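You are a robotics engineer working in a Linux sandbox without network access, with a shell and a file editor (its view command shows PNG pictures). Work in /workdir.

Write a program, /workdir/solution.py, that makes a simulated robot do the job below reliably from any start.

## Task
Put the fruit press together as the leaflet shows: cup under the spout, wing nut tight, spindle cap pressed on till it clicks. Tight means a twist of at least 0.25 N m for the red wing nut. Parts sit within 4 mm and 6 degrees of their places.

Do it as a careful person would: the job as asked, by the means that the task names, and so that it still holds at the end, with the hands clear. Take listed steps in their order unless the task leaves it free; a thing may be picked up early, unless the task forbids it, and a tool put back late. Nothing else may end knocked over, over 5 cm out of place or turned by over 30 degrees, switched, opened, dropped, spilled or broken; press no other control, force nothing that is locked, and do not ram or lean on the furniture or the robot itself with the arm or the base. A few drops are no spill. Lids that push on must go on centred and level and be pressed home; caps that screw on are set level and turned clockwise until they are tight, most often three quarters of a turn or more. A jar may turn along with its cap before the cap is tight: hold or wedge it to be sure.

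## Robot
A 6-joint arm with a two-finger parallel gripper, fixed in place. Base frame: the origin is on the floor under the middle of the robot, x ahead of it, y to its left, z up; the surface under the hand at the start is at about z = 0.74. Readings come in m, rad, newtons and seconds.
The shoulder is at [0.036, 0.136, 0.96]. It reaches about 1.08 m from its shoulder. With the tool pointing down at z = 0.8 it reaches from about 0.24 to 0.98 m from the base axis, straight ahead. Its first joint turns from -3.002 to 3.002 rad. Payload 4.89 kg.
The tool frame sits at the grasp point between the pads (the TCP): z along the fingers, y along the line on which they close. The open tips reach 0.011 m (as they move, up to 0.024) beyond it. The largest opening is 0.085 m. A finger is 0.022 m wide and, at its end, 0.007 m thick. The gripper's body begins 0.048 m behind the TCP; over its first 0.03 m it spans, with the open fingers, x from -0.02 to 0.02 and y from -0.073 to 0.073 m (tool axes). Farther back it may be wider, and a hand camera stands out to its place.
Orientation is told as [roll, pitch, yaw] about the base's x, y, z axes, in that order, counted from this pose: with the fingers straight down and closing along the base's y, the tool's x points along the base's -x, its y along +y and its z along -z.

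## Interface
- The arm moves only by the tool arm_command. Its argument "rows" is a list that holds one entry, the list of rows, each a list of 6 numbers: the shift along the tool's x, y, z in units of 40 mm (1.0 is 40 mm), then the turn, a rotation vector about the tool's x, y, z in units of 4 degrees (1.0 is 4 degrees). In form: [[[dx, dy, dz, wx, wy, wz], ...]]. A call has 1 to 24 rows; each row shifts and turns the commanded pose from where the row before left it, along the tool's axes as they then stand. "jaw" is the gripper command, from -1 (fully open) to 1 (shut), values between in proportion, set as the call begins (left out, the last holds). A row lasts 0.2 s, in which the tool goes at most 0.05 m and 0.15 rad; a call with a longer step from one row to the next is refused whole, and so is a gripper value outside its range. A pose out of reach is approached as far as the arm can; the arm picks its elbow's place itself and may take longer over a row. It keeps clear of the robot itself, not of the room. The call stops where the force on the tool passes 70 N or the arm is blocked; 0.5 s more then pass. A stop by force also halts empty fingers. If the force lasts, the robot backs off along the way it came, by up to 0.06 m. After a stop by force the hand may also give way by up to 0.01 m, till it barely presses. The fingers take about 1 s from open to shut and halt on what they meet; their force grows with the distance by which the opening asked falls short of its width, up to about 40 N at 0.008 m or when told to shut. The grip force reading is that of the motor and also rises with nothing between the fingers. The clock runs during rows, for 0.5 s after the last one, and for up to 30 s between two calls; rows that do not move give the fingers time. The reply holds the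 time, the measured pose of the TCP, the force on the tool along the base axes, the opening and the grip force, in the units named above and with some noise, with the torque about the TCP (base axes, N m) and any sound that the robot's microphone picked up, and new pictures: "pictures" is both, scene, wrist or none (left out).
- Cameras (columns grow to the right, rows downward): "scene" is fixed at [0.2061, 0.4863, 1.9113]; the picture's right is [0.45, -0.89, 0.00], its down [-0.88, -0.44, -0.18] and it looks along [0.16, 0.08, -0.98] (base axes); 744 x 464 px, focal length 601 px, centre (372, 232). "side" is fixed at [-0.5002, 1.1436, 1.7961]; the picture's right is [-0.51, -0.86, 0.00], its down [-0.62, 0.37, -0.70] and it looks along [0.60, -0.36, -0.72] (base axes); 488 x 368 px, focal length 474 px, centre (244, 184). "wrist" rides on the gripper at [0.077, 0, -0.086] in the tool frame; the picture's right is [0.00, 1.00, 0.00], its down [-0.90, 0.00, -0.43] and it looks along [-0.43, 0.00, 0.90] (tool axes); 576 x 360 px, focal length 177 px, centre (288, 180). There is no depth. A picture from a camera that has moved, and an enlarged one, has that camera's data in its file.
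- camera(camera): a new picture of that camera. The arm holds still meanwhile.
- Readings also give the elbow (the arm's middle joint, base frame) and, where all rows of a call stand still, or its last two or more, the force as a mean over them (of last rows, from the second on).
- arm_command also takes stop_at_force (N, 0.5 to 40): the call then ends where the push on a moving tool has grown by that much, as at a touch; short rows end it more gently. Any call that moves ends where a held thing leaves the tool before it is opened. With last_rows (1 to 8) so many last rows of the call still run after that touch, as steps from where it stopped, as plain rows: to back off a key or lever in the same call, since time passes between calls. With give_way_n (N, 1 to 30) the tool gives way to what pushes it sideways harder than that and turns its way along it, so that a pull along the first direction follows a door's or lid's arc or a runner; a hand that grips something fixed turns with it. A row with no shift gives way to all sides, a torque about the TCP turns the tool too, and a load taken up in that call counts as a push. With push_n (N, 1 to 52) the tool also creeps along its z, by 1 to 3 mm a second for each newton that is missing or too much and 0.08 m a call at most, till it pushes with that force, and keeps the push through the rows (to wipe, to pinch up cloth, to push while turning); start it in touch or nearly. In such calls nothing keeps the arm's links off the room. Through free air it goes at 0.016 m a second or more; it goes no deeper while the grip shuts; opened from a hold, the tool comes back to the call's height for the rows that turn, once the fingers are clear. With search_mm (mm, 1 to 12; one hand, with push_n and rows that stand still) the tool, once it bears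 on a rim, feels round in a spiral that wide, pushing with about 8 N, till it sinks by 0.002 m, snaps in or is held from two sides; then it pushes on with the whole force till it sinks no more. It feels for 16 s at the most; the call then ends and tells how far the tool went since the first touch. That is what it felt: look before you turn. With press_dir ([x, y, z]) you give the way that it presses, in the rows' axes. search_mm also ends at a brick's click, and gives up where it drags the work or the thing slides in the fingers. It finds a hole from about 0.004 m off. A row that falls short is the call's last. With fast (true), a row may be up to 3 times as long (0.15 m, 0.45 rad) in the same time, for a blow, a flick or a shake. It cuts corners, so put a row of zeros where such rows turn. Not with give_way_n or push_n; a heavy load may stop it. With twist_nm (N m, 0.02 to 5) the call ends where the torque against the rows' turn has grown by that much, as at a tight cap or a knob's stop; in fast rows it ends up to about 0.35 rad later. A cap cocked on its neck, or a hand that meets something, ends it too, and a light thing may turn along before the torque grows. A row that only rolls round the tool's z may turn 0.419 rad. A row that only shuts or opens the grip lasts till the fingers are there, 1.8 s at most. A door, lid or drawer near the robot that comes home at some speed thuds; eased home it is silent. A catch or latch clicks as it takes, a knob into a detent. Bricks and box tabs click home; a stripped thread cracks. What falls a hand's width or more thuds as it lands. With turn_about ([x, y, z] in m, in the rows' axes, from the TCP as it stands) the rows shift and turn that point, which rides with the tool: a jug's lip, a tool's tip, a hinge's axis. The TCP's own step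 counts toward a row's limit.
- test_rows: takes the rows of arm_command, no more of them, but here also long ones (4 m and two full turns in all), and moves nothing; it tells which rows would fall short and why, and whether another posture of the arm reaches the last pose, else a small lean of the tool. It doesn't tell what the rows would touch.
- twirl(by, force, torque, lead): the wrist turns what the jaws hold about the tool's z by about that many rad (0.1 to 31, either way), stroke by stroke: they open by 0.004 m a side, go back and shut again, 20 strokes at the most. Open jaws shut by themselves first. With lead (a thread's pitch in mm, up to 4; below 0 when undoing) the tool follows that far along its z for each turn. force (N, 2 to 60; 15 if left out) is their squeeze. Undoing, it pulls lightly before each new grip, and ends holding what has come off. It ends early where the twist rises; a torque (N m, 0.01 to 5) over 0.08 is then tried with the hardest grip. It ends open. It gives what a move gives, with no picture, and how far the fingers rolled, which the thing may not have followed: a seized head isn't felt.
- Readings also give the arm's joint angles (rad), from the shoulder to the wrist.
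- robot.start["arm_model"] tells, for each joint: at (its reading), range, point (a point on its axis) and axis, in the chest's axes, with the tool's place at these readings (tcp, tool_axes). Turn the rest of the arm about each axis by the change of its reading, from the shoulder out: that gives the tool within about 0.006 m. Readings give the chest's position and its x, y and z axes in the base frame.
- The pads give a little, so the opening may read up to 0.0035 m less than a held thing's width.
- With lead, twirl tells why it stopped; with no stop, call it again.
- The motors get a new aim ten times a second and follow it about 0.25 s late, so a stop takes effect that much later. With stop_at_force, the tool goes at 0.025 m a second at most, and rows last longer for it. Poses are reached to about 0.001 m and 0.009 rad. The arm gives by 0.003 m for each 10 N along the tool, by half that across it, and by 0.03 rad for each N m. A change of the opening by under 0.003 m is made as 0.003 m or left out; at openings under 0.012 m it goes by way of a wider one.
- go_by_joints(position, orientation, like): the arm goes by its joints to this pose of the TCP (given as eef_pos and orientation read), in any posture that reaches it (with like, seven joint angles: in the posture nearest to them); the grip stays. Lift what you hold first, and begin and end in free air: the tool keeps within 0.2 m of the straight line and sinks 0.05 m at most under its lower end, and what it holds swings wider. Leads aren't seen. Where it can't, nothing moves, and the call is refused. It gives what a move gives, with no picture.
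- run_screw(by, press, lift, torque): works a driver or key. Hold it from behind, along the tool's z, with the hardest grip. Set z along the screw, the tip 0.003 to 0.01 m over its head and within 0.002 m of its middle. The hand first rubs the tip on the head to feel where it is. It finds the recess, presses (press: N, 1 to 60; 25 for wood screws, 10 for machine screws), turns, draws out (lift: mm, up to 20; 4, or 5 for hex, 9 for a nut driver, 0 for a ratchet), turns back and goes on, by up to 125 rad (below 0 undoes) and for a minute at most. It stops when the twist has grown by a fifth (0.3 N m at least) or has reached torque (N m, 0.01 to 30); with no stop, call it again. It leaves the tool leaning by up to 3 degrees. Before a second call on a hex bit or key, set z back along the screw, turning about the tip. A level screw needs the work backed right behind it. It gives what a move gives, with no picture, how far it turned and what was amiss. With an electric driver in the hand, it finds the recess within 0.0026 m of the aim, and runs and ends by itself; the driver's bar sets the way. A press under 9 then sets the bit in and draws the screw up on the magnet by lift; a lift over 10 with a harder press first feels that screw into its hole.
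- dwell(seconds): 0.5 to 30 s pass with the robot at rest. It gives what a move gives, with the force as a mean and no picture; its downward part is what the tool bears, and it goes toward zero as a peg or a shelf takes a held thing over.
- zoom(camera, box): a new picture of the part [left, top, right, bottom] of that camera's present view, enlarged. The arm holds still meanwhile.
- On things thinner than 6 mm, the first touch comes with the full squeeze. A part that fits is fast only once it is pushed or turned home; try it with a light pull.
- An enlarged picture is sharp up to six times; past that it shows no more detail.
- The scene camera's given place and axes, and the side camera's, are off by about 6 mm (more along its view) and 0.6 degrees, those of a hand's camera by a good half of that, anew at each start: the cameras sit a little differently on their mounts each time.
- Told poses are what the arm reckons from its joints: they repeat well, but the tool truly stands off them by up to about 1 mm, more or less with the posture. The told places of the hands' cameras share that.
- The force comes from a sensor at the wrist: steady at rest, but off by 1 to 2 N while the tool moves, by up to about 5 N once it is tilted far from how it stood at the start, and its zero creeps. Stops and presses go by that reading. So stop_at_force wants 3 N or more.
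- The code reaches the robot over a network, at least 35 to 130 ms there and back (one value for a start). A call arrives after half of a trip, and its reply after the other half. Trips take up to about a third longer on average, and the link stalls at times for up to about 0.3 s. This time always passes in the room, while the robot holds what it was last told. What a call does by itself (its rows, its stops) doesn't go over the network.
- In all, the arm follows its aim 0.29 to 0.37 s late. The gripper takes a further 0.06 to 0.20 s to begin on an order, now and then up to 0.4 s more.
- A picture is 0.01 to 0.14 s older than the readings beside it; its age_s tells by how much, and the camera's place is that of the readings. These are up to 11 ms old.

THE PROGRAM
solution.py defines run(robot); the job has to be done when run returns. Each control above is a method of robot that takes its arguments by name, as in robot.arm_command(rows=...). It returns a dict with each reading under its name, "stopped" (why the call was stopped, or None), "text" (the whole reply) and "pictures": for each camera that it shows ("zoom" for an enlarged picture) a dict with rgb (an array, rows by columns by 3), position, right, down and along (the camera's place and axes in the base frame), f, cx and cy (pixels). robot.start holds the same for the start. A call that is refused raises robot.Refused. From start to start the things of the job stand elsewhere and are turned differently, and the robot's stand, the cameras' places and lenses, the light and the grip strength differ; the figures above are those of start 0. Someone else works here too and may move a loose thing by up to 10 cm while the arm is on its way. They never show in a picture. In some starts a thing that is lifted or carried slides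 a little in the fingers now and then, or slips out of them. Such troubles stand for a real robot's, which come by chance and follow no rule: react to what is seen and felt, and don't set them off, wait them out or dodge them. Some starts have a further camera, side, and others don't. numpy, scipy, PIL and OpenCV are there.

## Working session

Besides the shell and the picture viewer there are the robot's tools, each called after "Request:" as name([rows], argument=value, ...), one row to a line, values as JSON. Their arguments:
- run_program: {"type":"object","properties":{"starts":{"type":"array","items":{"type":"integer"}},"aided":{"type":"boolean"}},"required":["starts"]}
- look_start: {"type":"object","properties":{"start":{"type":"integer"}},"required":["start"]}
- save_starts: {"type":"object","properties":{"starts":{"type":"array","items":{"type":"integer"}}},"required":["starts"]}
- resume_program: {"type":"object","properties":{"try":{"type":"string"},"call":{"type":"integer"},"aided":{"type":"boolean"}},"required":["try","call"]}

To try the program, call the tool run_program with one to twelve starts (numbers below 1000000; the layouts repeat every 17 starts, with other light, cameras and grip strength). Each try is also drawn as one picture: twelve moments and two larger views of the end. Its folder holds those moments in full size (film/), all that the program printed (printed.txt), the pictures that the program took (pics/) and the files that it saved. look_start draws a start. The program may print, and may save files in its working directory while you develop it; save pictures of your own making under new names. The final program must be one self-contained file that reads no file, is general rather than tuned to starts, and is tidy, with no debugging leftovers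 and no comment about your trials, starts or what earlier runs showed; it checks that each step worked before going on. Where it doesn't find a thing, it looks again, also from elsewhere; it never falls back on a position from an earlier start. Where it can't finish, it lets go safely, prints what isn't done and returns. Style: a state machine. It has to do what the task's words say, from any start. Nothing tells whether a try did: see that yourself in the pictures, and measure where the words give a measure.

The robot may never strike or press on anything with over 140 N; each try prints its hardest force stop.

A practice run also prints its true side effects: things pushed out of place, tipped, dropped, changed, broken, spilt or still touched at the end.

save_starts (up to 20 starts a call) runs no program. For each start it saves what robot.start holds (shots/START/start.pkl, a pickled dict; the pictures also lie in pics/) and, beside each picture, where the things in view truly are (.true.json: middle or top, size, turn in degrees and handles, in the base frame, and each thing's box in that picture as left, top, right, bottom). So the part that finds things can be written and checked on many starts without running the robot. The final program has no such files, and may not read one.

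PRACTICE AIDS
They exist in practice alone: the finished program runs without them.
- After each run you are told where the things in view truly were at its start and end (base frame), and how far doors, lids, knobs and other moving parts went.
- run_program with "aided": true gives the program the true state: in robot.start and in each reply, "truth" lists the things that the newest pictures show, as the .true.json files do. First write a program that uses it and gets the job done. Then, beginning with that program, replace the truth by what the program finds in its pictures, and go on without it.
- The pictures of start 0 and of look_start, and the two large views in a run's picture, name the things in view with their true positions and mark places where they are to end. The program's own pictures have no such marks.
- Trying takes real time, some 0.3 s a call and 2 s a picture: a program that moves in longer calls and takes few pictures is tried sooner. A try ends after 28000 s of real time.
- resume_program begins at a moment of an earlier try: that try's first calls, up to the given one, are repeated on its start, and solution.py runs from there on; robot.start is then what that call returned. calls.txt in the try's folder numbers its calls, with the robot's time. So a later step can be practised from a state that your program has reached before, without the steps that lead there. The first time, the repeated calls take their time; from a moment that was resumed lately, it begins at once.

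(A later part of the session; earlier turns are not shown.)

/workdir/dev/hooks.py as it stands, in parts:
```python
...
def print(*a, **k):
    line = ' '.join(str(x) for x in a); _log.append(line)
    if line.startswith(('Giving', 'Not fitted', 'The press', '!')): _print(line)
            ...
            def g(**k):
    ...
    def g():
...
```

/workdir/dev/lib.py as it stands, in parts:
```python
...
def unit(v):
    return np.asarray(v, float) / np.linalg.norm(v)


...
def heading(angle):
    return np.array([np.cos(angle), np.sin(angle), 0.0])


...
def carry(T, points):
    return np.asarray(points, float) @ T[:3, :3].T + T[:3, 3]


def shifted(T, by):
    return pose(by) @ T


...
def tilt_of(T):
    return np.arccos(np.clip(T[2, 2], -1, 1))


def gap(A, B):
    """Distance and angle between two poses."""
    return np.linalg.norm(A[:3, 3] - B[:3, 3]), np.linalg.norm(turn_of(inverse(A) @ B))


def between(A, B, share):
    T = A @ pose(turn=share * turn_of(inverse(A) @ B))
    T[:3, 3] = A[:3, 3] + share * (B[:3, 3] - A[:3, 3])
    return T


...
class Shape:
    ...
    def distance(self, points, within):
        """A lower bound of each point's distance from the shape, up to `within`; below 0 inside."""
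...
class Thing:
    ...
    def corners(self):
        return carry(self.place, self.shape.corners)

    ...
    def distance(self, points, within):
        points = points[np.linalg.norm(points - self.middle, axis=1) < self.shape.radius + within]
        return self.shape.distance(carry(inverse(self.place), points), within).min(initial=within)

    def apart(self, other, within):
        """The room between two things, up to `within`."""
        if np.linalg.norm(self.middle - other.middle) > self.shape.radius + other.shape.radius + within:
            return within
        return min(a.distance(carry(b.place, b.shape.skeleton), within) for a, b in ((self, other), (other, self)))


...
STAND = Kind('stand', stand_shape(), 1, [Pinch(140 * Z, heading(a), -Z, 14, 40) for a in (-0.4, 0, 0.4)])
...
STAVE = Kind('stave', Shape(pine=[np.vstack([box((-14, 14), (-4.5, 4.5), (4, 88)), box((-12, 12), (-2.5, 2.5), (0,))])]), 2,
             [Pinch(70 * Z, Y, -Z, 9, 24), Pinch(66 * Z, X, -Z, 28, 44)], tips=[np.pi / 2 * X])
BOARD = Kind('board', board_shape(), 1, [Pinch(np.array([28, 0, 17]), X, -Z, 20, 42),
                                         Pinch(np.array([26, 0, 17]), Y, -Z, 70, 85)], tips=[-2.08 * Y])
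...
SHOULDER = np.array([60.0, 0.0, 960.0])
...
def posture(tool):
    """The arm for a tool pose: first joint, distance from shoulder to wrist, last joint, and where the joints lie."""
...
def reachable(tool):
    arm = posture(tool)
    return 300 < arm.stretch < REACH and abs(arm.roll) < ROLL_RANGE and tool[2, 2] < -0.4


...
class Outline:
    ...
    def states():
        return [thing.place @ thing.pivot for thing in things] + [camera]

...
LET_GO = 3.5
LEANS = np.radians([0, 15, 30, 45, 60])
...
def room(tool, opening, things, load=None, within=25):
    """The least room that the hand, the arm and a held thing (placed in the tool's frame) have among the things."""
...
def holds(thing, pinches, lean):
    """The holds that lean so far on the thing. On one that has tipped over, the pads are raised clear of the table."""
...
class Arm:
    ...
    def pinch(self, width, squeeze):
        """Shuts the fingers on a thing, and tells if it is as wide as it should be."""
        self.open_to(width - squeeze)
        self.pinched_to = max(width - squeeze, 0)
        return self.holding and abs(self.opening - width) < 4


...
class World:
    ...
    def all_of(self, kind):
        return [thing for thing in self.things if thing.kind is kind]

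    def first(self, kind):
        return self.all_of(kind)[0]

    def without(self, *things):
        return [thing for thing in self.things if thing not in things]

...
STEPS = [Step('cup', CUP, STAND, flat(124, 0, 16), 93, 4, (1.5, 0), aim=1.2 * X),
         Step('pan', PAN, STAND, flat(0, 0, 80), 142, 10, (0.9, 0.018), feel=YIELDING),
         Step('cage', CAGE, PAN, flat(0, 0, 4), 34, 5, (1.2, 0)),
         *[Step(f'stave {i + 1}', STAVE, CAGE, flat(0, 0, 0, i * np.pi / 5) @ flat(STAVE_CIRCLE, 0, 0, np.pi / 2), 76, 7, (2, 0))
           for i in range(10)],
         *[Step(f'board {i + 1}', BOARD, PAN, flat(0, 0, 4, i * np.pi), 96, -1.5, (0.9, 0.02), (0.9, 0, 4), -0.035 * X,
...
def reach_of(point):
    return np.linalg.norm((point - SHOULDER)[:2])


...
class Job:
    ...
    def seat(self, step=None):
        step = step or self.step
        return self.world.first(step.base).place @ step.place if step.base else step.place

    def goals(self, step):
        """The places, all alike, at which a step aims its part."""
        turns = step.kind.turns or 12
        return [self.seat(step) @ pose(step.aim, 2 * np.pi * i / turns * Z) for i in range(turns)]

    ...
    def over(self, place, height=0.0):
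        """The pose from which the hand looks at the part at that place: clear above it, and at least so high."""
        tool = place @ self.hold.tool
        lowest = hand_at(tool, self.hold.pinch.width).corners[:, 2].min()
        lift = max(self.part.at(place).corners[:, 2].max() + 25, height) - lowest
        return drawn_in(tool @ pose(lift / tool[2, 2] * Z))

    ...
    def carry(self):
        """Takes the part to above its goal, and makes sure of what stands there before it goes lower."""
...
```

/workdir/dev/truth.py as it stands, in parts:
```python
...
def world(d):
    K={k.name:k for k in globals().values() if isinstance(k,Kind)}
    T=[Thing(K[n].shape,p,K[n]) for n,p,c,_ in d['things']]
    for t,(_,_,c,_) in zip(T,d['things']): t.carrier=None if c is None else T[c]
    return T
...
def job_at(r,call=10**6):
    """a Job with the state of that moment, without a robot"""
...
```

View /workdir/runs/028_start126/film.png

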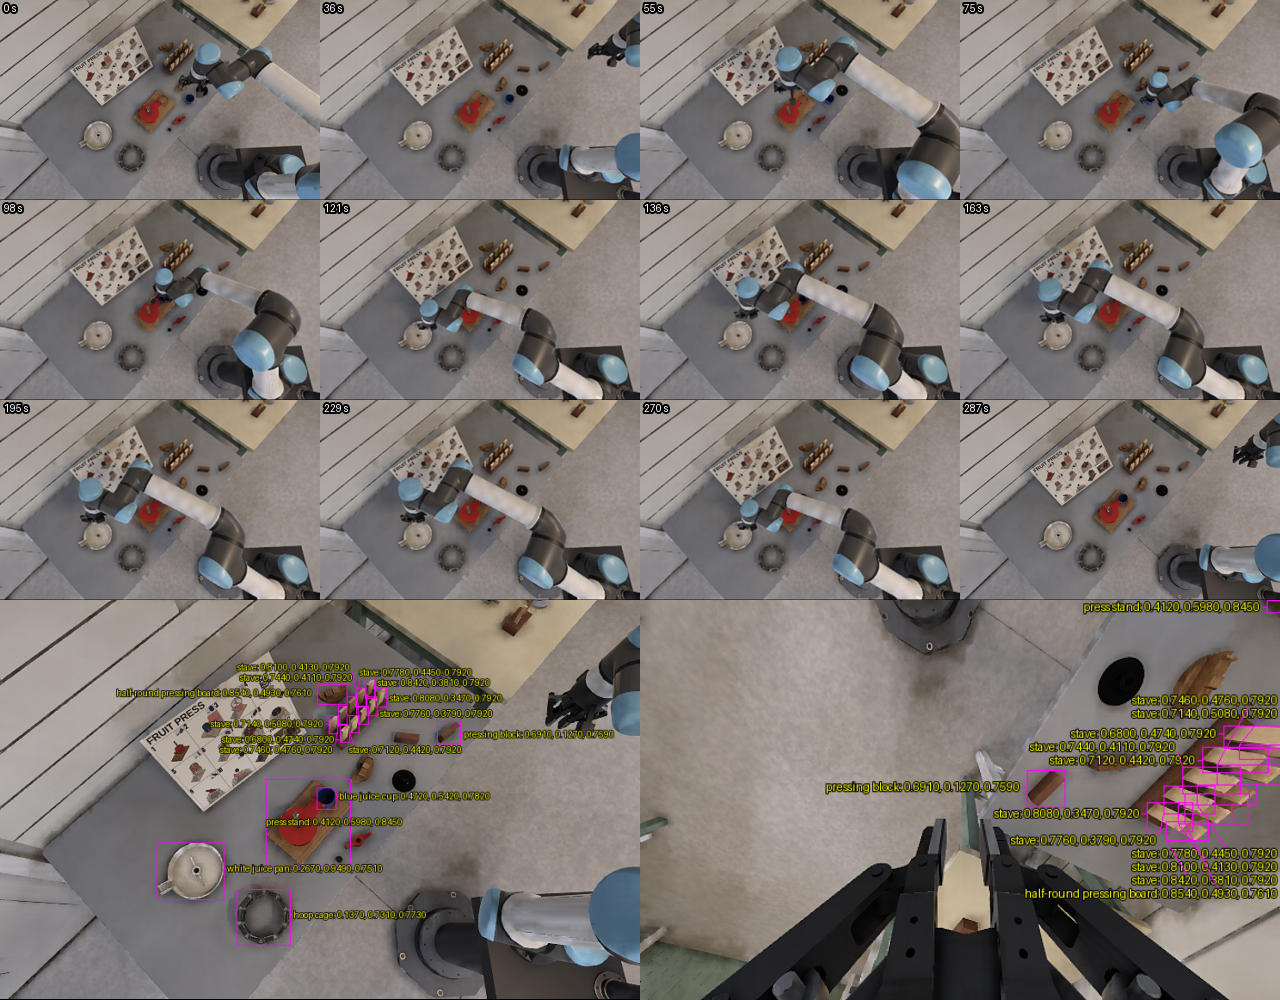

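```bash
cd /workdir; ls runs/028_start126 runs/028_start126/film | head -40; cat dev/truth.py; cat dev/mm.py; sed -n 44,47p runs/028_start126/calls.txt | cut -c1-400; grep -l 'leant' runs/*/log.txt runs/*/printed.txt
```

```text
runs/028_start126:
calls.txt
film
film.png
log.txt
pics
printed.txt
solution.py
states.pkl
views.pkl

runs/028_start126/film:
00_0s.png
01_36s.png
02_55s.png
03_75s.png
04_98s.png
05_121s.png
06_136s.png
07_163s.png
08_195s.png
09_229s.png
10_270s.png
11_287s.png
import json,pickle,numpy as np,sys
sys.path.insert(0,'/workdir/dev')
from lib import *
np.set_printoptions(precision=2,suppress=True,linewidth=170)
def truth_things(things):
    out=[]
    for t in things:
        c=np.array(t['centre'])*1e3; y=np.radians(t['yaw']); n=t['name']; z=t['foot_top_z'][0]*1e3
        if n=='press stand': y-=np.pi/2; out.append((STAND,flat(*(c-42*heading(y))[:2],z,y)))
        elif 'cup' in n: out.append((CUP,flat(*c[:2],z,y)))
        elif 'pan' in n: y-=np.pi/2; out.append((PAN,flat(*(c-18.5*heading(y))[:2],z,y)))
        elif 'cage' in n: out.append((CAGE,flat(*c[:2],z,y+np.pi/10)))
        elif n=='stave': out.append((STAVE,flat(*c[:2],z,y)))
        elif 'board' in n: y+=np.pi/2; out.append((BOARD,flat(*(c-28*heading(y))[:2],z,y)))
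        elif 'block' in n: out.append((BLOCK,flat(*c[:2],z,y+np.pi/2)))
    st=[T for k,T in out if k is STAVE]
    if len(st)==10: out.append((RACK,flat(*np.mean([T[:2,3] for T in st],0),740,yaw_of(st[0]))))
    return out
def layout(n):
    return truth_things(json.load(open(f'/workdir/shots/{n%17}/pics/000_scene.true.json'))['things'])
def grid(ims,cols,out):
    h=max(i.shape[0] for i in ims); w=max(i.shape[1] for i in ims); o=[]
    for i in ims:
        c=np.zeros((h,w,3),np.uint8); c[:i.shape[0],:i.shape[1]]=i; o.append(c)
    while len(o)%cols: o.append(np.zeros((h,w,3),np.uint8))
    cv2.imwrite(out,np.vstack([np.hstack(o[k:k+cols]) for k in range(0,len(o),cols)]))
def overlay(view,things,scale=1,step=None,colour=(0,255,0)):
    im=cv2.resize(view.rgb[:,:,::-1].astype(np.uint8),None,fx=scale,fy=scale,interpolation=cv2.INTER_CUBIC)
    for t in things:
        o=Outline(view,t,things)
        for u,v in (o.pixels()[0]+.5)*scale: im[int(v),int(u)]=colour
    return im
import glob,os
def rundir(r):
    return sorted(glob.glob(f'/workdir/runs/{r}*'),key=len)[0] if not os.path.isdir(str(r)) else r
def pic(r,call,name='*'):
    f=glob.glob(f'{rundir(r)}/pics/{call:03d}_{name}.png')[0]
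    d=json.load(open(f[:-4]+'.json')); d['rgb']=cv2.imread(f)[:,:,::-1].copy(); return d
def state(r,call):
    S=pickle.load(open(rundir(r)+'/states.pkl','rb')); k=max(c for c in S if c<=call); return S[k]
def world(d):
    K={k.name:k for k in globals().values() if isinstance(k,Kind)}
    T=[Thing(K[n].shape,p,K[n]) for n,p,c,_ in d['things']]
    for t,(_,_,c,_) in zip(T,d['things']): t.carrier=None if c is None else T[c]
    return T
KINDS={k.name:k for k in list(globals().values()) if isinstance(k,Kind)}
def shot(r,call):
    """view (as the program had it), things, held"""
    d=pickle.load(open(rundir(r)+'/views.pkl','rb'))[call]
    fs=[f for f in sorted(glob.glob(rundir(r)+'/pics/*.png'),key=lambda f:int(os.path.basename(f).split('_')[0])) if not os.path.basename(f).startswith('000')]
    n=max(x['n'] for x in pickle.load(open(rundir(r)+'/views.pkl','rb')).values())+1
    f=fs[len(fs)-n+d['n']]
    p=json.load(open(f[:-4]+'.json')); p['rgb']=cv2.imread(f)[:,:,::-1].copy()
    v=View(p,inverse(camera_pose(p))@d['place'],d['grey'],[hand_at(d['tool'],d['opening'])]); v.d=d; v.pic=p
    mk=lambda L:[Thing(KINDS[n].shape,T,KINDS[n]) for n,T in L]
    return v,mk(d['things']),mk(d['held'])
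def drawn(v,things,held=(),scale=1.5,dots=True):
    im=cv2.resize(v.rgb[:,:,::-1].astype(np.uint8),None,fx=scale,fy=scale,interpolation=cv2.INTER_CUBIC); A=list(things)+list(held)
    for t in A if dots else ():
        if not v.shows(v.project(t.corners)).any(): continue
        o=Outline(v,t,A,most=200,spacing=6)
        for u,w in (o.pixels()[0]+.5)*scale-.5: im[int(w):int(w)+2,int(u):int(u)+2]=(0,255,255) if t in held else (0,255,0)
    return im
def job_at(r,call=10**6):
    """a Job with the state of that moment, without a robot"""
    import types
    d=state(r,call); j=Job.__new__(Job); j.world=World(); T=world(d)
    j.world.things=[t for t,x in zip(T,d['things']) if x[3]]; j.fitted={k:T[v] for k,v in d['fitted'].items()}
    j.part=None if d['part'] is None else T[d['part']]; j.step=next((s for s in STEPS if s.name==d['step']),None)
    j.hold=d['hold'] and Hold(d['hold'][0],Pinch(*d['hold'][1]),d['hold'][2]); j.goal=d['goal']; j.load=None if d['load'] is None else j.part.at(d['load'])
    j.bearing=d['bearing']; j.world.footprints=d['footprints']; j.tries=Counter(); j.d=d
    return j
# usage: mm.py cols scale run:call[:n] ...   (n: no dots; call may be a range a-b)
from truth import *
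cols,sc=int(sys.argv[1]),float(sys.argv[2]); ims=[]
for a in sys.argv[3:]:
    r,cs,*o=a.split(':'); C=sorted(pickle.load(open(rundir(r)+'/views.pkl','rb')))
    for cc in cs.split(','):
        lo,hi=(list(map(int,cc.split('-')))*2)[:2]
        for c in [c for c in C if lo<=c<=hi] or [min(c for c in C if c>=lo)]:
            v,T,H=shot(r,c); im=drawn(v,T,H,1.5*max(1,sc),not o); k=sc*576/im.shape[1]; im=cv2.resize(im,None,fx=k,fy=k,interpolation=cv2.INTER_AREA)
            cv2.putText(im,'%s %d %s'%(r.split('_')[-1],c,v.d['name']),(4,14),0,.5,(0,255,255),1); ims.append(im[:int(360*sc)])
grid(ims,cols,'/workdir/pics/m1.png')
44 122.7 s arm_command
45 125.2 s arm_command
46 126.2 s arm_command
47 127.8 s arm_command
runs/028_start126/log.txt
```

```bash
cd /workdir/dev; cat > _t.py <<'E'
from truth import *
j=job_at('028_start126',43); w=j.world; st=w.first(STAND)
tool=j.part.place@j.hold.tool
print('tool',tool[:3,3],tool[:3,2])
top=carry(st.place,211*Z); print('spindle top',top)
for up in (0,10,20,30):
    T=shifted(tool,up*Z) if up==0 else between(tool,j.over(j.part.place),up/gap(tool,j.over(j.part.place))[0])
    p=posture(T); J=p.joints
    def seg(a,b):
        t=np.clip((top-a)@(b-a)/((b-a)@(b-a)),-1,2); return round(t*np.linalg.norm(b-a)),round(np.linalg.norm(b-a)),round(np.linalg.norm(top-(a+t*(b-a))))
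    print(T[2,3]-740,'room',room(T,22,[st]),[seg(a,b) for a,b in zip(J,J[1:])], 'side', (top-J[3])@heading(p.swing+np.pi/2))
print(J)
for n in (0,5,7,12):
    S=pickle.load(open(f'/workdir/shots/{n}/start.pkl','rb'))
    if n==0: print(S['arm_model'])
    print(S['chest position'],S['elbow'],S['eef_pos'], [np.round(x['point'],3) for x in S['arm_model']['joints']][:2] if 'joints' in S['arm_model'] else '')
E
python3 _t.py
```

```text
tool [312.04 860.21 770.08] [-0.11  0.22 -0.97]
spindle top [381.23 627.09 950.89]
30.083410355822934 room 2.236931405044743 [(82, 90, 192), (145, 100, 126), (122, 134, 56), (21, 392, 53)] side 11.964791902666406
39.77354813980003 room 9.969120209407379 [(72, 90, 192), (145, 100, 128), (120, 134, 62), (16, 392, 61)] side 13.653039762603713
49.46368592377712 room 17.602176507124312 [(62, 90, 192), (144, 100, 130), (119, 134, 69), (12, 392, 70)] side 15.347572350660771
59.15382370775421 room 25.0 [(52, 90, 192), (144, 100, 133), (117, 134, 77), (7, 392, 78)] side 17.048398925356175
[[ 332.18  820.03  946.44]
 [ 342.15  800.15 1033.66]
 [ 294.91  713.2  1019.24]
 [ 412.66  649.24 1019.24]
 [ 238.44  328.49 1162.18]]
{'at': [0.17436, 0.04014, 0.0, 1.86209, 1.90363, 1.57027, 0.17506], 'range': [[-2.96706, 2.96706], [-1.65806, 1.95477], [0.0, 0.0], [0.03491, 2.86234], [-1.15192, 4.76475], [-2.96706, 2.96706], [-3.05433, 3.05433]], 'point': [[0.06, 0.0, 0.0], [0.0361, 0.1359, 0.0], [0.0361, 0.1359, 0.0], [0.0756, 0.0099, 0.4247], [0.4406, 0.0741, 0.2971], [0.4186, 0.1992, 0.2971], [0.5172, 0.2166, 0.1973]], 'axis': [[0.0, 0.0, 1.0], [-0.1734, 0.9849, 0.0], [0.0, 0.0, 0.0], [-0.1734, 0.9849, 0.0], [0.1734, -0.9849, 0.0], [-0.9848, -0.1734, -0.0015], [0.0014, 0.0008, -1.0]], 'slides': [False, False, False, False, False, False, False], 'tcp': [0.5174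, 0.2167, 0.0552], 'tool_axes': [[-1.0, 0.0007, -0.0014], [0.0007, 1.0, 0.0008], [0.0014, 0.0008, -1.0]]}
[-0.0001, 0.0001, 0.9601] [0.0761, 0.0101, 1.385] [0.5174, 0.2166, 1.0151] 
[-0.0001, -0.0001, 0.9602] [0.006, -0.0479, 1.3792] [0.2343, 0.3821, 1.0081] 
[-0.0001, -0.0001, 0.96] [0.005, -0.0491, 1.3791] [0.2435, 0.3892, 1.0486] 
[0.0, 0.0, 0.96] [-0.0051, -0.0689, 1.374] [0.2041, 0.3889, 1.0707] 
```

View /workdir/start0/pics/000_side.png

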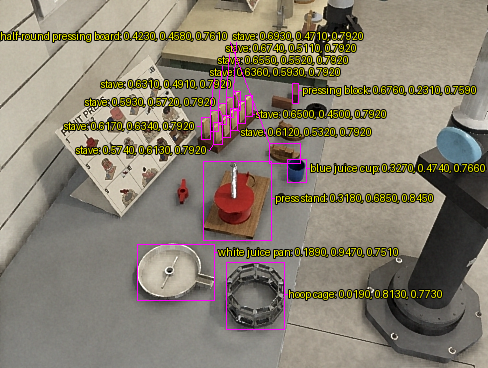

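```bash
cd /workdir/dev; cat > _t.py <<'E'
from truth import *
import glob
res=[[] for _ in range(5)]
for r in sorted(glob.glob('/workdir/runs/02[2-8]*')+glob.glob('/workdir/runs/01[6-9]*')):
    try: S=pickle.load(open(r+'/states.pkl','rb'))
    except Exception: continue
    for c,d in S.items():
        if d['state'] not in('grasp','release') or d['hold'] is None: continue
        try: T=world(d)
        except Exception: continue
        tool=d['tool'] if d['state']=='release' else T[d['part']].place@d['hold'][0]
        J=posture(tool).joints; tall=[t for t in T if t.corners[:,2].max()>860 and t is not T[d['part']]]
        for k,(a,b) in enumerate(zip(J,J[1:])):
            P=np.linspace(a,b,20)
            m=min([(t.distance(P,150),t.kind.name) for t in tall]+[(P[:,2].min()-740,'table')])
            res[k].append((round(m[0]),m[1],r.split('/')[-1][:13],c,T[d['part']].kind.name))
for k in range(4): print(k,sorted(res[k])[:14],'\n')
E
python3 _t.py
```

```text
0 [(71, 'cage', '026_start125', 488, 'wing nut'), (73, 'cage', '026_start121', 610, 'cap'), (74, 'cage', '018_start47', 109, 'board'), (82, 'cage', '018_start46', 317, 'cap'), (86, 'cage', '018_start43', 206, 'wing nut'), (86, 'cage', '026_start119', 613, 'cap'), (87, 'cage', '026_start123', 633, 'cap'), (87, 'stand', '024_start117', 365, 'board'), (87, 'stand', '028_start140', 385, 'board'), (88, 'stand', '017_start1', 319, 'board'), (88, 'stand', '017_start9', 390, 'board'), (88, 'stand', '018_start44', 106, 'board'), (88, 'stand', '018_start45', 108, 'board'), (88, 'stand', '018_start46', 82, 'board')] 

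1 [(60, 'stand', '019_start104', 26, 'wing nut'), (68, 'wing nut', '026_start123', 633, 'cap'), (69, 'wing nut', '019_start106', 575, 'cap'), (70, 'stand', '024_start112', 21, 'cap'), (72, 'wing nut', '028_start140', 612, 'cap'), (89, 'stand', '026_start121', 486, 'wing nut'), (98, 'stand', '017_start1', 34, 'cup'), (98, 'stand', '028_start141', 34, 'cup'), (99, 'stand', '016_start1', 32, 'cup'), (99, 'stand', '019_start107', 35, 'cup'), (99, 'stand', '024_start115', 34, 'cup'), (99, 'stand', '026_start124', 34, 'cup'), (99, 'stave', '017_start0', 445, 'wing nut'), (100, 'stand', '019_start103', 34, 'cup')] 

2 [(52, 'stand', '028_start126', 43, 'pan'), (52, 'stand', '028_start126', 53, 'pan'), (52, 'stand', '028_start126', 62, 'pan'), (52, 'stand', '028_start126', 72, 'pan'), (52, 'stand', '028_start126', 82, 'pan'), (52, 'stand', '028_start126', 92, 'pan'), (52, 'stand', '028_start126', 102, 'pan'), (52, 'stand', '028_start126', 112, 'pan'), (52, 'stand', '028_start126', 122, 'pan'), (52, 'stand', '028_start126', 132, 'pan'), (60, 'stand', '019_start104', 26, 'wing nut'), (63, 'stand', '019_start107', 43, 'pan'), (63, 'stand', '024_start112', 21, 'cap'), (63, 'stand', '026_start124', 42, 'pan')] 

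3 [(50, 'stand', '028_start126', 43, 'pan'), (50, 'stand', '028_start126', 53, 'pan'), (50, 'stand', '028_start126', 62, 'pan'), (50, 'stand', '028_start126', 72, 'pan'), (50, 'stand', '028_start126', 82, 'pan'), (50, 'stand', '028_start126', 92, 'pan'), (50, 'stand', '028_start126', 102, 'pan'), (50, 'stand', '028_start126', 112, 'pan'), (50, 'stand', '028_start126', 122, 'pan'), (50, 'stand', '028_start126', 132, 'pan'), (63, 'stand', '019_start107', 43, 'pan'), (63, 'stand', '026_start124', 42, 'pan'), (63, 'stand', '028_start141', 42, 'pan'), (65, 'wing nut', '024_start113', 592, 'cap')] 
```

```bash
cd /workdir; grep -n -A40 '~stave CHOOSE' runs/028_start141/log.txt | cut -c1-250 | head -34; grep -n 'rack' runs/028_start141/log.txt | cut -c1-200 | head -20; cd dev; python3 mm.py 3 0.75 028_start137:40,53:n 028_start138:297:n 028_start142:342:n 028_start141:283,293:n
```

```text
216:~stave CHOOSE #265-265 cpu0.2 pitch 15 tip [ 0.  0. 66.] roll -0.2/0.9
217-   #266 t538.3 jaw=-0.03 z222.9 F [0.5, -1.2, -1.2] M [0.15, -0.02, 0.08] w44.1/0N 
218-~stave APPROACH #265-268 cpu0.8 rack:0.76 plate:0.47,0.46,0.46,0.16 board:0.66,0.65 block:0.51 drack[-0.3 -3.4 0.0 | -0.0 -0.0 0.2] dplate[-0.9 -0.2 -0.0 | -0.0 -0.0 0.0] dboard[-1.5 2.9 -0.0 | 0.0 0.0 1.4] dboard[2.3 -1.0 0.0 | 0.0 -0.0 -0.1] db
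219-~stave AIM #268-270 cpu0.1 stave:0.89 dstave[-0.1 -0.2 0.0 | -0.4 0.1 -0.4] Tstand(0.1 1.8 -0.2 -0 t0) Tcage(-0.2 1.6 -0.2 0 t0) Tstave(-0.1 1.2 0.0 -1 t0)
220-   #272 t547.2 stop_at_force=4.00 z98.8 F [-0.4, -0.6, 0.6] M [0.05, -0.03, 0.02] w44.1/0N 
221-   #273 t549.2 jaw=0.52 z99.1 F [-0.5, -0.2, 0.3] M [0.0, -0.07, 0.0] w27.9/26N 
222-~stave GRASP #270-274 cpu0.0
223-~stave CARRY #274-277 cpu0.3 rack:0.88 board:0.63 block:0.75 drack[0.8 2.0 0.0 | 0.0 0.0 0.1] dboard[-1.2 1.3 0.0 | -0.0 0.0 0.0] dblock[0.6 -3.3 -0.0 | -0.0 -0.0 1.0] Tstand(0.1 1.8 -0.2 -0 t0) Tcage(-0.2 1.6 -0.2 0 t0) Tstave(0.5 1.3 0.0 -1 t0)
224-~stave ALIGN #277-279 cpu0.4 slide[-0.6 0.0 -0.0 | 0.1 0.1 -0.2] Tstand(0.1 1.8 -0.2 -0 t0) Tcage(-0.2 1.6 -0.2 0 t0) Tstave(0.5 1.3 -0.0 -1 t0)
225-   #280 t561.5 stop_at_force=5.00 z90.9 F [-0.3, 0.4, 0.3] M [-0.02, -0.09, 0.01] w27.9/25N stopped in row 15: touch STOP
226-   short -0.2 [0.0 0.0 0.0 | 0.0 0.0 0.0]
227-~stave INSERT #279-280 cpu0.0
228-   #281 t562.8 jaw=-0.03 z90.8 F [-0.3, 0.2, -0.2] M [-0.02, -0.06, 0.01] w44.1/0N 
229-~stave RELEASE #280-282 cpu0.0
230-~stave CHECK #282-283 cpu0.4 stave:0.30,0.26,0.23,0.19 dstave[-2.6 10.5 0.0 | -0.0 0.0 -5.5] Tstand(0.1 1.8 -0.2 -0 t0) Tcage(-0.2 1.6 -0.2 0 t0) Tstave(-2.8 -1.5 2.0 -5 t69)
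231-stave 9 CHOOSE #283-283 cpu0.1 pitch -0 tip [ 0.  0. 70.] roll 1.4/-0.3
232-   #284 t566.9 jaw=0.43 z138.3 F [-0.5, 0.1, -0.6] M [0.0, -0.09, -0.01] w23.9/0N 
233-stave 9 APPROACH #283-293 cpu2.2 stave:0.28,0.27,0.26,0.25 Tstand(0.1 1.8 -0.2 -0 t0) Tcage(-0.2 1.6 -0.2 0 t0) Tstave(-2.8 -1.5 2.0 -5 t69)
234-stave 9 CHOOSE #293-293 cpu0.0 pitch -0 tip [ 0.  0. 70.] roll 1.4/-0.0
235-stave 9 SURVEY #293-297 cpu11.9 stave:0.81,0.79,0.75,0.69
236-stand 417 683 56; rack 761 550 -46; leaflet 727 830 49; plate 647 708 0; wing nut 483 467 75; board 867 330 116; board 626 550 -110; block 877 605 -32; block 704 388 -19; cap 416 503 0; cup 487 785 26; pan 418 684 56; cage 416 683 -54 Tstand(0.1 
237-stave 9 CHOOSE #297-297 cpu3.2 pitch -0 tip [ 0.  0. 70.] roll 1.4/-0.0
238-Giving up: the stave lies where the hand can't take it.
239-stave 9 ABANDON #297-297 cpu0.0
240-Not fitted: stave 9, board 1, board 2, block 1, block 2, plate, wing nut, cap.
241-!cup 1.5/0/0 pan 0.5/0/0 cage 0.5/-2/0 board 579.6/61/0 block 464.1/-87/0 staves(10) 320.2/84/69
242-stave 9 FINISH #297-298 cpu0.1 Tstand(0.1 1.8 -0.2 -0 t0) Tcage(-0.2 1.6 -0.2 0 t0) Tstave(-2.8 -1.5 2.0 -5 t69)
1: SURVEY #0-5 cpu30.5 stand:0.58,0.25,0.23,0.17 rack:0.65,0.33,0.28,0.12 leaflet:0.53,0.31,0.29,0.21 pan:0.57,0.49,0.44,0.43 cage:0.49,0.49,0.39,0.28 cup:0.50,0.42,0.24,0.21 plate:0.76,0.17,0.13,0.11
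2:stand 433 686 56; rack 777 551 -45; leaflet 743 834 49; pan 374 966 141; cage 187 846 -17; cup 637 343 -0; plate 663 710 -0; wing nut 500 471 75; board 886 332 116; board 641 550 -110; block 895 609
61:stave 4 APPROACH #79-82 cpu1.0 rack:0.67 board:0.40,0.40,0.40,0.10 block:0.68,0.60 drack[-1.4 0.5 0.0 | -0.0 -0.0 -0.4] dboard[0.7 -3.9 -0.0 | -0.0 -0.0 0.2] dblock[-0.5 -0.1 -0.0 | 0.0 0.0 0.3] db
79:stave 5 APPROACH #100-103 cpu1.3 rack:0.65 plate:0.70 board:0.41,0.41,0.41,0.26 block:0.66,0.58 drack[-0.1 0.4 0.0 | -0.0 0.0 -0.0] dplate[1.0 2.5 -0.0 | 0.0 0.0 -0.0] dboard[-0.5 0.2 0.0 | 0.0 -0.
97:stave 3 APPROACH #121-124 cpu1.2 rack:0.68 board:0.38,0.38,0.38,0.12 block:0.62,0.59 drack[0.1 0.8 0.0 | -0.0 0.0 -0.0] dboard[-0.7 0.4 0.0 | -0.0 -0.0 0.1] dblock[0.8 0.6 -0.0 | 0.0 -0.0 -0.6] dbl
114:stave 6 APPROACH #142-145 cpu1.2 rack:0.69 board:0.35,0.35,0.35,0.23 block:0.70,0.58 drack[-0.5 0.3 0.0 | -0.0 0.0 0.0] dboard[-0.4 -0.2 0.0 | -0.0 -0.0 -0.1] dblock[-1.1 0.5 -0.0 | 0.0 0.0 -0.2] 
131:stave 2 APPROACH #162-165 cpu1.3 rack:0.67 board:0.44,0.44,0.44,0.15 block:0.64,0.56 drack[0.4 1.1 0.0 | -0.0 0.0 0.0] dboard[-1.1 0.7 0.0 | 0.0 -0.0 0.0] dblock[0.5 1.0 -0.0 | 0.0 0.0 -0.3] dbloc
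149:stave 7 APPROACH #183-186 cpu1.7 rack:0.71 board:0.43,0.43,0.12,0.10 block:0.60,0.49,0.49,0.49 drack[-0.7 -1.4 -0.0 | 0.0 0.0 -0.0] dboard[0.5 -0.8 -0.0 | 0.0 -0.0 -0.3] dblock[-0.7 -0.6 -0.0 | 0.
166:stave 1 APPROACH #203-206 cpu1.4 rack:0.68 board:0.46,0.46,0.46,0.12 block:0.61,0.50 drack[0.3 -0.3 0.0 | 0.0 -0.0 0.1] dboard[0.7 -0.1 -0.0 | 0.0 -0.0 0.0] dblock[1.0 -0.0 -0.0 | 0.0 0.0 0.3] dbl
183:stave 8 APPROACH #223-226 cpu2.3 rack:0.65 board:0.48,0.48,0.46,0.46 block:0.57,0.46,0.46,0.46 drack[-0.2 1.1 0.0 | 0.0 0.0 0.0] dboard[3.7 -0.3 -0.0 | -0.0 0.0 -1.3] dboard[-1.0 -0.1 -0.0 | 0.0 -
200:stave 10 APPROACH #244-247 cpu1.4 rack:0.73 board:0.40,0.40,0.16,0.14 block:0.64,0.48,0.48,0.48 drack[0.0 0.9 -0.0 | 0.0 0.0 -0.3] dboard[0.3 -0.6 -0.0 | -0.0 0.0 -0.6] dblock[-0.7 0.2 -0.0 | 0.0 
218:~stave APPROACH #265-268 cpu0.8 rack:0.76 plate:0.47,0.46,0.46,0.16 board:0.66,0.65 block:0.51 drack[-0.3 -3.4 0.0 | -0.0 -0.0 0.2] dplate[-0.9 -0.2 -0.0 | -0.0 -0.0 0.0] dboard[-1.5 2.9 -0.0 | 0.
223:~stave CARRY #274-277 cpu0.3 rack:0.88 board:0.63 block:0.75 drack[0.8 2.0 0.0 | 0.0 0.0 0.1] dboard[-1.2 1.3 0.0 | -0.0 0.0 0.0] dblock[0.6 -3.3 -0.0 | -0.0 -0.0 1.0] Tstand(0.1 1.8 -0.2 -0 t0) T
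236:stand 417 683 56; rack 761 550 -46; leaflet 727 830 49; plate 647 708 0; wing nut 483 467 75; board 867 330 116; board 626 550 -110; block 877 605 -32; block 704 388 -19; cap 416 503 0; cup 487 78
```

View /workdir/pics/m1.png

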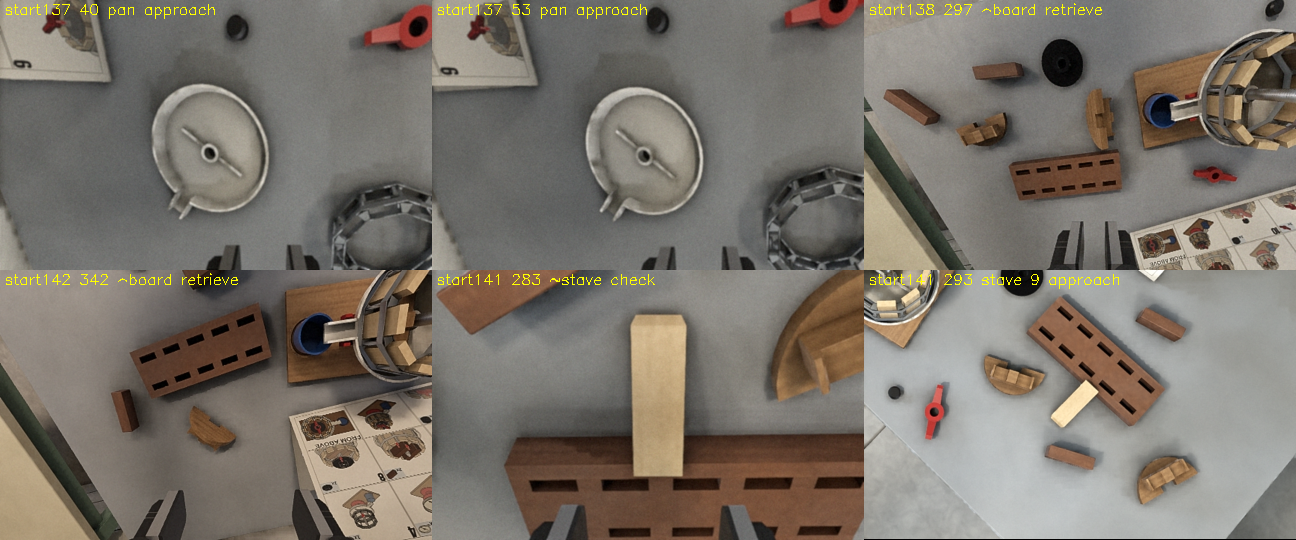

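```bash
cd /workdir; for f in runs/02[2-8]*/log.txt; do grep -H -B2 -A1 'left the tool' $f | grep -v 'GRASP' | cut -c1-150 | sed 's/runs.//; s/.log.txt//; s/stopped in row/row/; s/the held thing left the tool.*//' | grep -v 'jaw=' | tr '\n' ' ' | cut -c1-330; echo; done | grep . ; cd dev; cat > _t.py <<'E'
from truth import *
import time
for r,c in (('028_start138',351),('028_start142',342)):
    j=job_at(r,c); w=j.world
    b=[t for t in w.all_of(BOARD) if tilt_of(t.place)>1][0]; others=w.without(b)
    print(r,'board',b.middle,'y axis',b.place[:3,1],'z',b.place[:3,2],'radial',unit((b.middle-SHOULDER)*(1,1,0)),reach_of(b.middle),[(t.kind.name,round(t.apart(b,100))) for t in others if t.apart(b,100)<100])
    for lean in LEANS:
        for h in holds(b,BOARD.pinches,lean):
            T=b.place@h.tool
            if T[2,2]<-0.3: print('  w',h.pinch.width,'pitch %.0f'%np.degrees(h.pitch),'down',T[:3,2],'reach',reachable(T),'roll %.1f'%posture(T).roll,'str %.0f'%posture(T).stretch,'room %.1f'%room(T,h.pinch.opening,others),'bare %.1f'%room(T,h.pinch.opening,[]))
j=job_at('028_start141',265); w=j.world
s=[t for t in w.all_of(STAVE) if t not in j.fitted.values()][0]; st=[x for x in STEPS if x.name=='stave 9'][0]; others=w.without(s)
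print(s.middle,reach_of(s.middle),reach_of(j.seat(st)[:3,3]))
for lean in LEANS[:3]:
    for h in holds(s,STAVE.pinches,lean):
        T=s.place@h.tool
        print('  w',h.pinch.width,'pitch %.0f'%np.degrees(h.pitch),reachable(T),reachable(shifted(T,25*Z)),'roll %.1f'%posture(T).roll,'str %.0f'%posture(T).stretch,'room %.1f'%room(T,h.pinch.opening,others),[(reachable(g@h.tool),round(posture(g@h.tool).roll,1),round(room(g@h.tool,h.pinch.width+LET_GO,others),1)) for g in j.goals(st)])
E
python3 _t.py
```

```text
024_start111:   #296 t591.6 z277.3 F [0.6, -0.2, -0.1] M [0.02, 0.08, 0.0] w62.1/0N heard: thud row 7: the held thing left the 024_start111-^board CARRY #295-296 cpu0.1 -- 024_start111:   #491 t954.7 z188.3 F [0.2, 0.6, -0.2] M [-0.1, 0.04, -0.03] w24.0/0N row 4:  024_start111-wing nut CARRY #490-491 cpu0.1 
024_start113-   #371 t699.5 stop_at_force=4.00 z41.6 F [0.6, 0.3, 1.0] M [-0.07, 0.11, 0.02] w38.0/0N  024_start113:   #373 t703.2 z66.3 F [0.6, -0.1, 0.6] M [-0.02, 0.13, 0.0] w12.9/0N row 5:  
024_start114-   #344 t670.5 stop_at_force=5.00 z157.7 F [-0.3, -0.4, 1.8] M [0.1, -0.15, -0.01] w17.9/30N row 6: touch STOP 024_start114-   short 10.2 [0.0 0.0 0.0 | 0.0 0.0 -2.3] 024_start114:   #345 t672.7 z215.3 F [-0.8, -1.1, 1.3] M [0.16, -0.12, -0.01] w12.0/1N row 9:  024_start114-board 1 INSERT #315-345 cpu0.3 Tstand(2.1 
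024_start116:   #432 t840.8 z282.6 F [0.6, -0.9, 0.4] M [0.14, 0.06, -0.02] w12.9/0N heard: thud row 10: the held thing left t 024_start116-block 2 CARRY #431-432 cpu0.0 
026_start124-   #380 t746.5 stop_at_force=5.00 z158.6 F [0.6, -0.6, 0.4] M [0.1, -0.01, 0.01] w18.7/22N row 7: touch STOP 026_start124-   short 10.8 [0.0 0.0 0.0 | 0.0 0.0 -2.3] 026_start124:   #381 t751.3 z264.4 F [0.8, -0.4, 0.5] M [0.06, 0.1, 0.0] w0.0/0N row 16:  026_start124-board 2 INSERT #351-381 cpu0.3 Tstand(0.9 -1.2 -0
028_start137:   #47 t118.9 z218.3 F [0.1, 0.4, 0.9] M [-0.06, 0.02, -0.03] w0.0/24N row 5:  028_start137-pan CARRY #46-47 cpu0.1 
028_start138:   #294 t581.2 z260.7 F [0.2, -0.2, 0.2] M [0.02, 0.02, 0.01] w12.9/0N heard: thud row 8: the held thing left the 028_start138-^board CARRY #293-294 cpu0.1 
028_start140:   #300 t617.4 z277.6 F [-0.4, 0.6, -0.4] M [-0.1, -0.04, -0.05] w13.2/0N heard: thud row 6: the held thing left  028_start140-^board CARRY #299-300 cpu0.1 
028_start142:   #339 t675.7 z252.2 F [0.8, -0.2, -0.1] M [0.03, 0.1, 0.02] w61.6/0N heard: thud row 8: the held thing left the 028_start142-^board CARRY #338-339 cpu0.1 
028_start138 board [551.84 477.17 758.8 ] y axis [0.77 0.64 0.  ] z [-0.56  0.67 -0.49] radial [ 0.72  0.7  -0.  ] 685.2699353855255 [('stand', 47), ('rack', 15), ('plate', 19), ('cup', 57)]
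  w 70 pitch 60 down [ 0.55 -0.66 -0.51] reach True roll 1.9 str 628 room -48.6 bare -9.5
  w 70 pitch 60 down [ 0.55 -0.66 -0.51] reach True roll -1.2 str 629 room -52.0 bare 4.2
028_start142 board [771.43 497.87 758.8 ] y axis [-0.11 -0.99 -0.  ] z [ 0.87 -0.1  -0.49] radial [ 0.82  0.57 -0.  ] 868.3348637007424 [('rack', 38), ('block', 100)]
  w 70 pitch 60 down [-0.85  0.1  -0.51] reach False roll -2.9 str 980 room -9.5 bare -9.5
  w 70 pitch 60 down [-0.85  0.1  -0.51] reach False roll 0.2 str 980 room 4.2 bare 4.2
[715.97 632.46 792.  ] 911.2093392852006 708.452292436727
  w 9 pitch -0 True False roll 1.4 str 811 room 25.0 [(np.True_, np.float64(1.5), np.float64(4.0)), (np.True_, np.float64(-1.6), np.float64(4.0))]
  w 9 pitch -0 True False roll -1.7 str 811 room 25.0 [(np.True_, np.float64(-1.6), np.float64(4.0)), (np.True_, np.float64(1.5), np.float64(4.0))]
  w 28 pitch -0 False False roll 3.0 str 810 room 25.0 [(np.False_, np.float64(3.1), np.float64(-4.3)), (np.True_, np.float64(-0.0), np.float64(-4.3))]
  w 28 pitch -0 True False roll -0.1 str 810 room 25.0 [(np.True_, np.float64(-0.0), np.float64(-4.3)), (np.False_, np.float64(3.1), np.float64(-4.3))]
  w 9 pitch -15 False False roll 1.5 str 812 room 25.0 [(np.True_, np.float64(1.6), np.float64(4.0)), (np.True_, np.float64(-1.7), np.float64(4.0))]
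  w 9 pitch -15 False False roll -1.6 str 812 room 25.0 [(np.True_, np.float64(-1.5), np.float64(4.0)), (np.True_, np.float64(1.4), np.float64(4.0))]
  w 9 pitch 15 False False roll 1.3 str 813 room 25.0 [(np.True_, np.float64(1.4), np.float64(4.0)), (np.True_, np.float64(-1.5), np.float64(4.0))]
  w 9 pitch 15 False False roll -1.8 str 813 room 25.0 [(np.True_, np.float64(-1.7), np.float64(4.0)), (np.True_, np.float64(1.6), np.float64(4.0))]
  w 28 pitch -15 False False roll 3.0 str 883 room 25.0 [(np.False_, np.float64(3.1), np.float64(-4.3)), (np.True_, np.float64(-0.0), np.float64(-4.3))]
  w 28 pitch -15 False False roll -0.1 str 883 room 25.0 [(np.True_, np.float64(-0.0), np.float64(-4.3)), (np.False_, np.float64(3.1), np.float64(-4.3))]
  w 28 pitch 15 False False roll 3.0 str 743 room 25.0 [(np.False_, np.float64(3.1), np.float64(-4.3)), (np.True_, np.float64(-0.0), np.float64(-4.3))]
  w 28 pitch 15 True True roll -0.2 str 743 room 25.0 [(np.True_, np.float64(-0.0), np.float64(-4.3)), (np.False_, np.float64(3.1), np.float64(-4.3))]
  w 9 pitch -30 False False roll 1.6 str 815 room 25.0 [(np.True_, np.float64(1.7), np.float64(3.9)), (np.True_, np.float64(-1.8), np.float64(3.9))]
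  w 9 pitch -30 False False roll -1.6 str 815 room 25.0 [(np.True_, np.float64(-1.4), np.float64(3.9)), (np.True_, np.float64(1.3), np.float64(3.9))]
  w 9 pitch 30 False False roll 1.2 str 819 room 25.0 [(np.True_, np.float64(1.3), np.float64(3.9)), (np.True_, np.float64(-1.4), np.float64(3.9))]
  w 9 pitch 30 False False roll -1.9 str 819 room 25.0 [(np.True_, np.float64(-1.8), np.float64(3.9)), (np.True_, np.float64(1.7), np.float64(3.9))]
  w 28 pitch -30 False False roll 3.0 str 954 room 25.0 [(np.False_, np.float64(3.1), np.float64(-4.3)), (np.True_, np.float64(-0.0), np.float64(-4.1))]
  w 28 pitch -30 False False roll -0.1 str 954 room 25.0 [(np.True_, np.float64(-0.0), np.float64(-4.3)), (np.False_, np.float64(3.1), np.float64(-4.1))]
  w 28 pitch 30 False False roll 3.0 str 686 room 25.0 [(np.False_, np.float64(3.1), np.float64(-4.1)), (np.True_, np.float64(-0.0), np.float64(-4.3))]
  w 28 pitch 30 True True roll -0.2 str 686 room 25.0 [(np.True_, np.float64(-0.0), np.float64(-4.1)), (np.False_, np.float64(3.1), np.float64(-4.3))]
```

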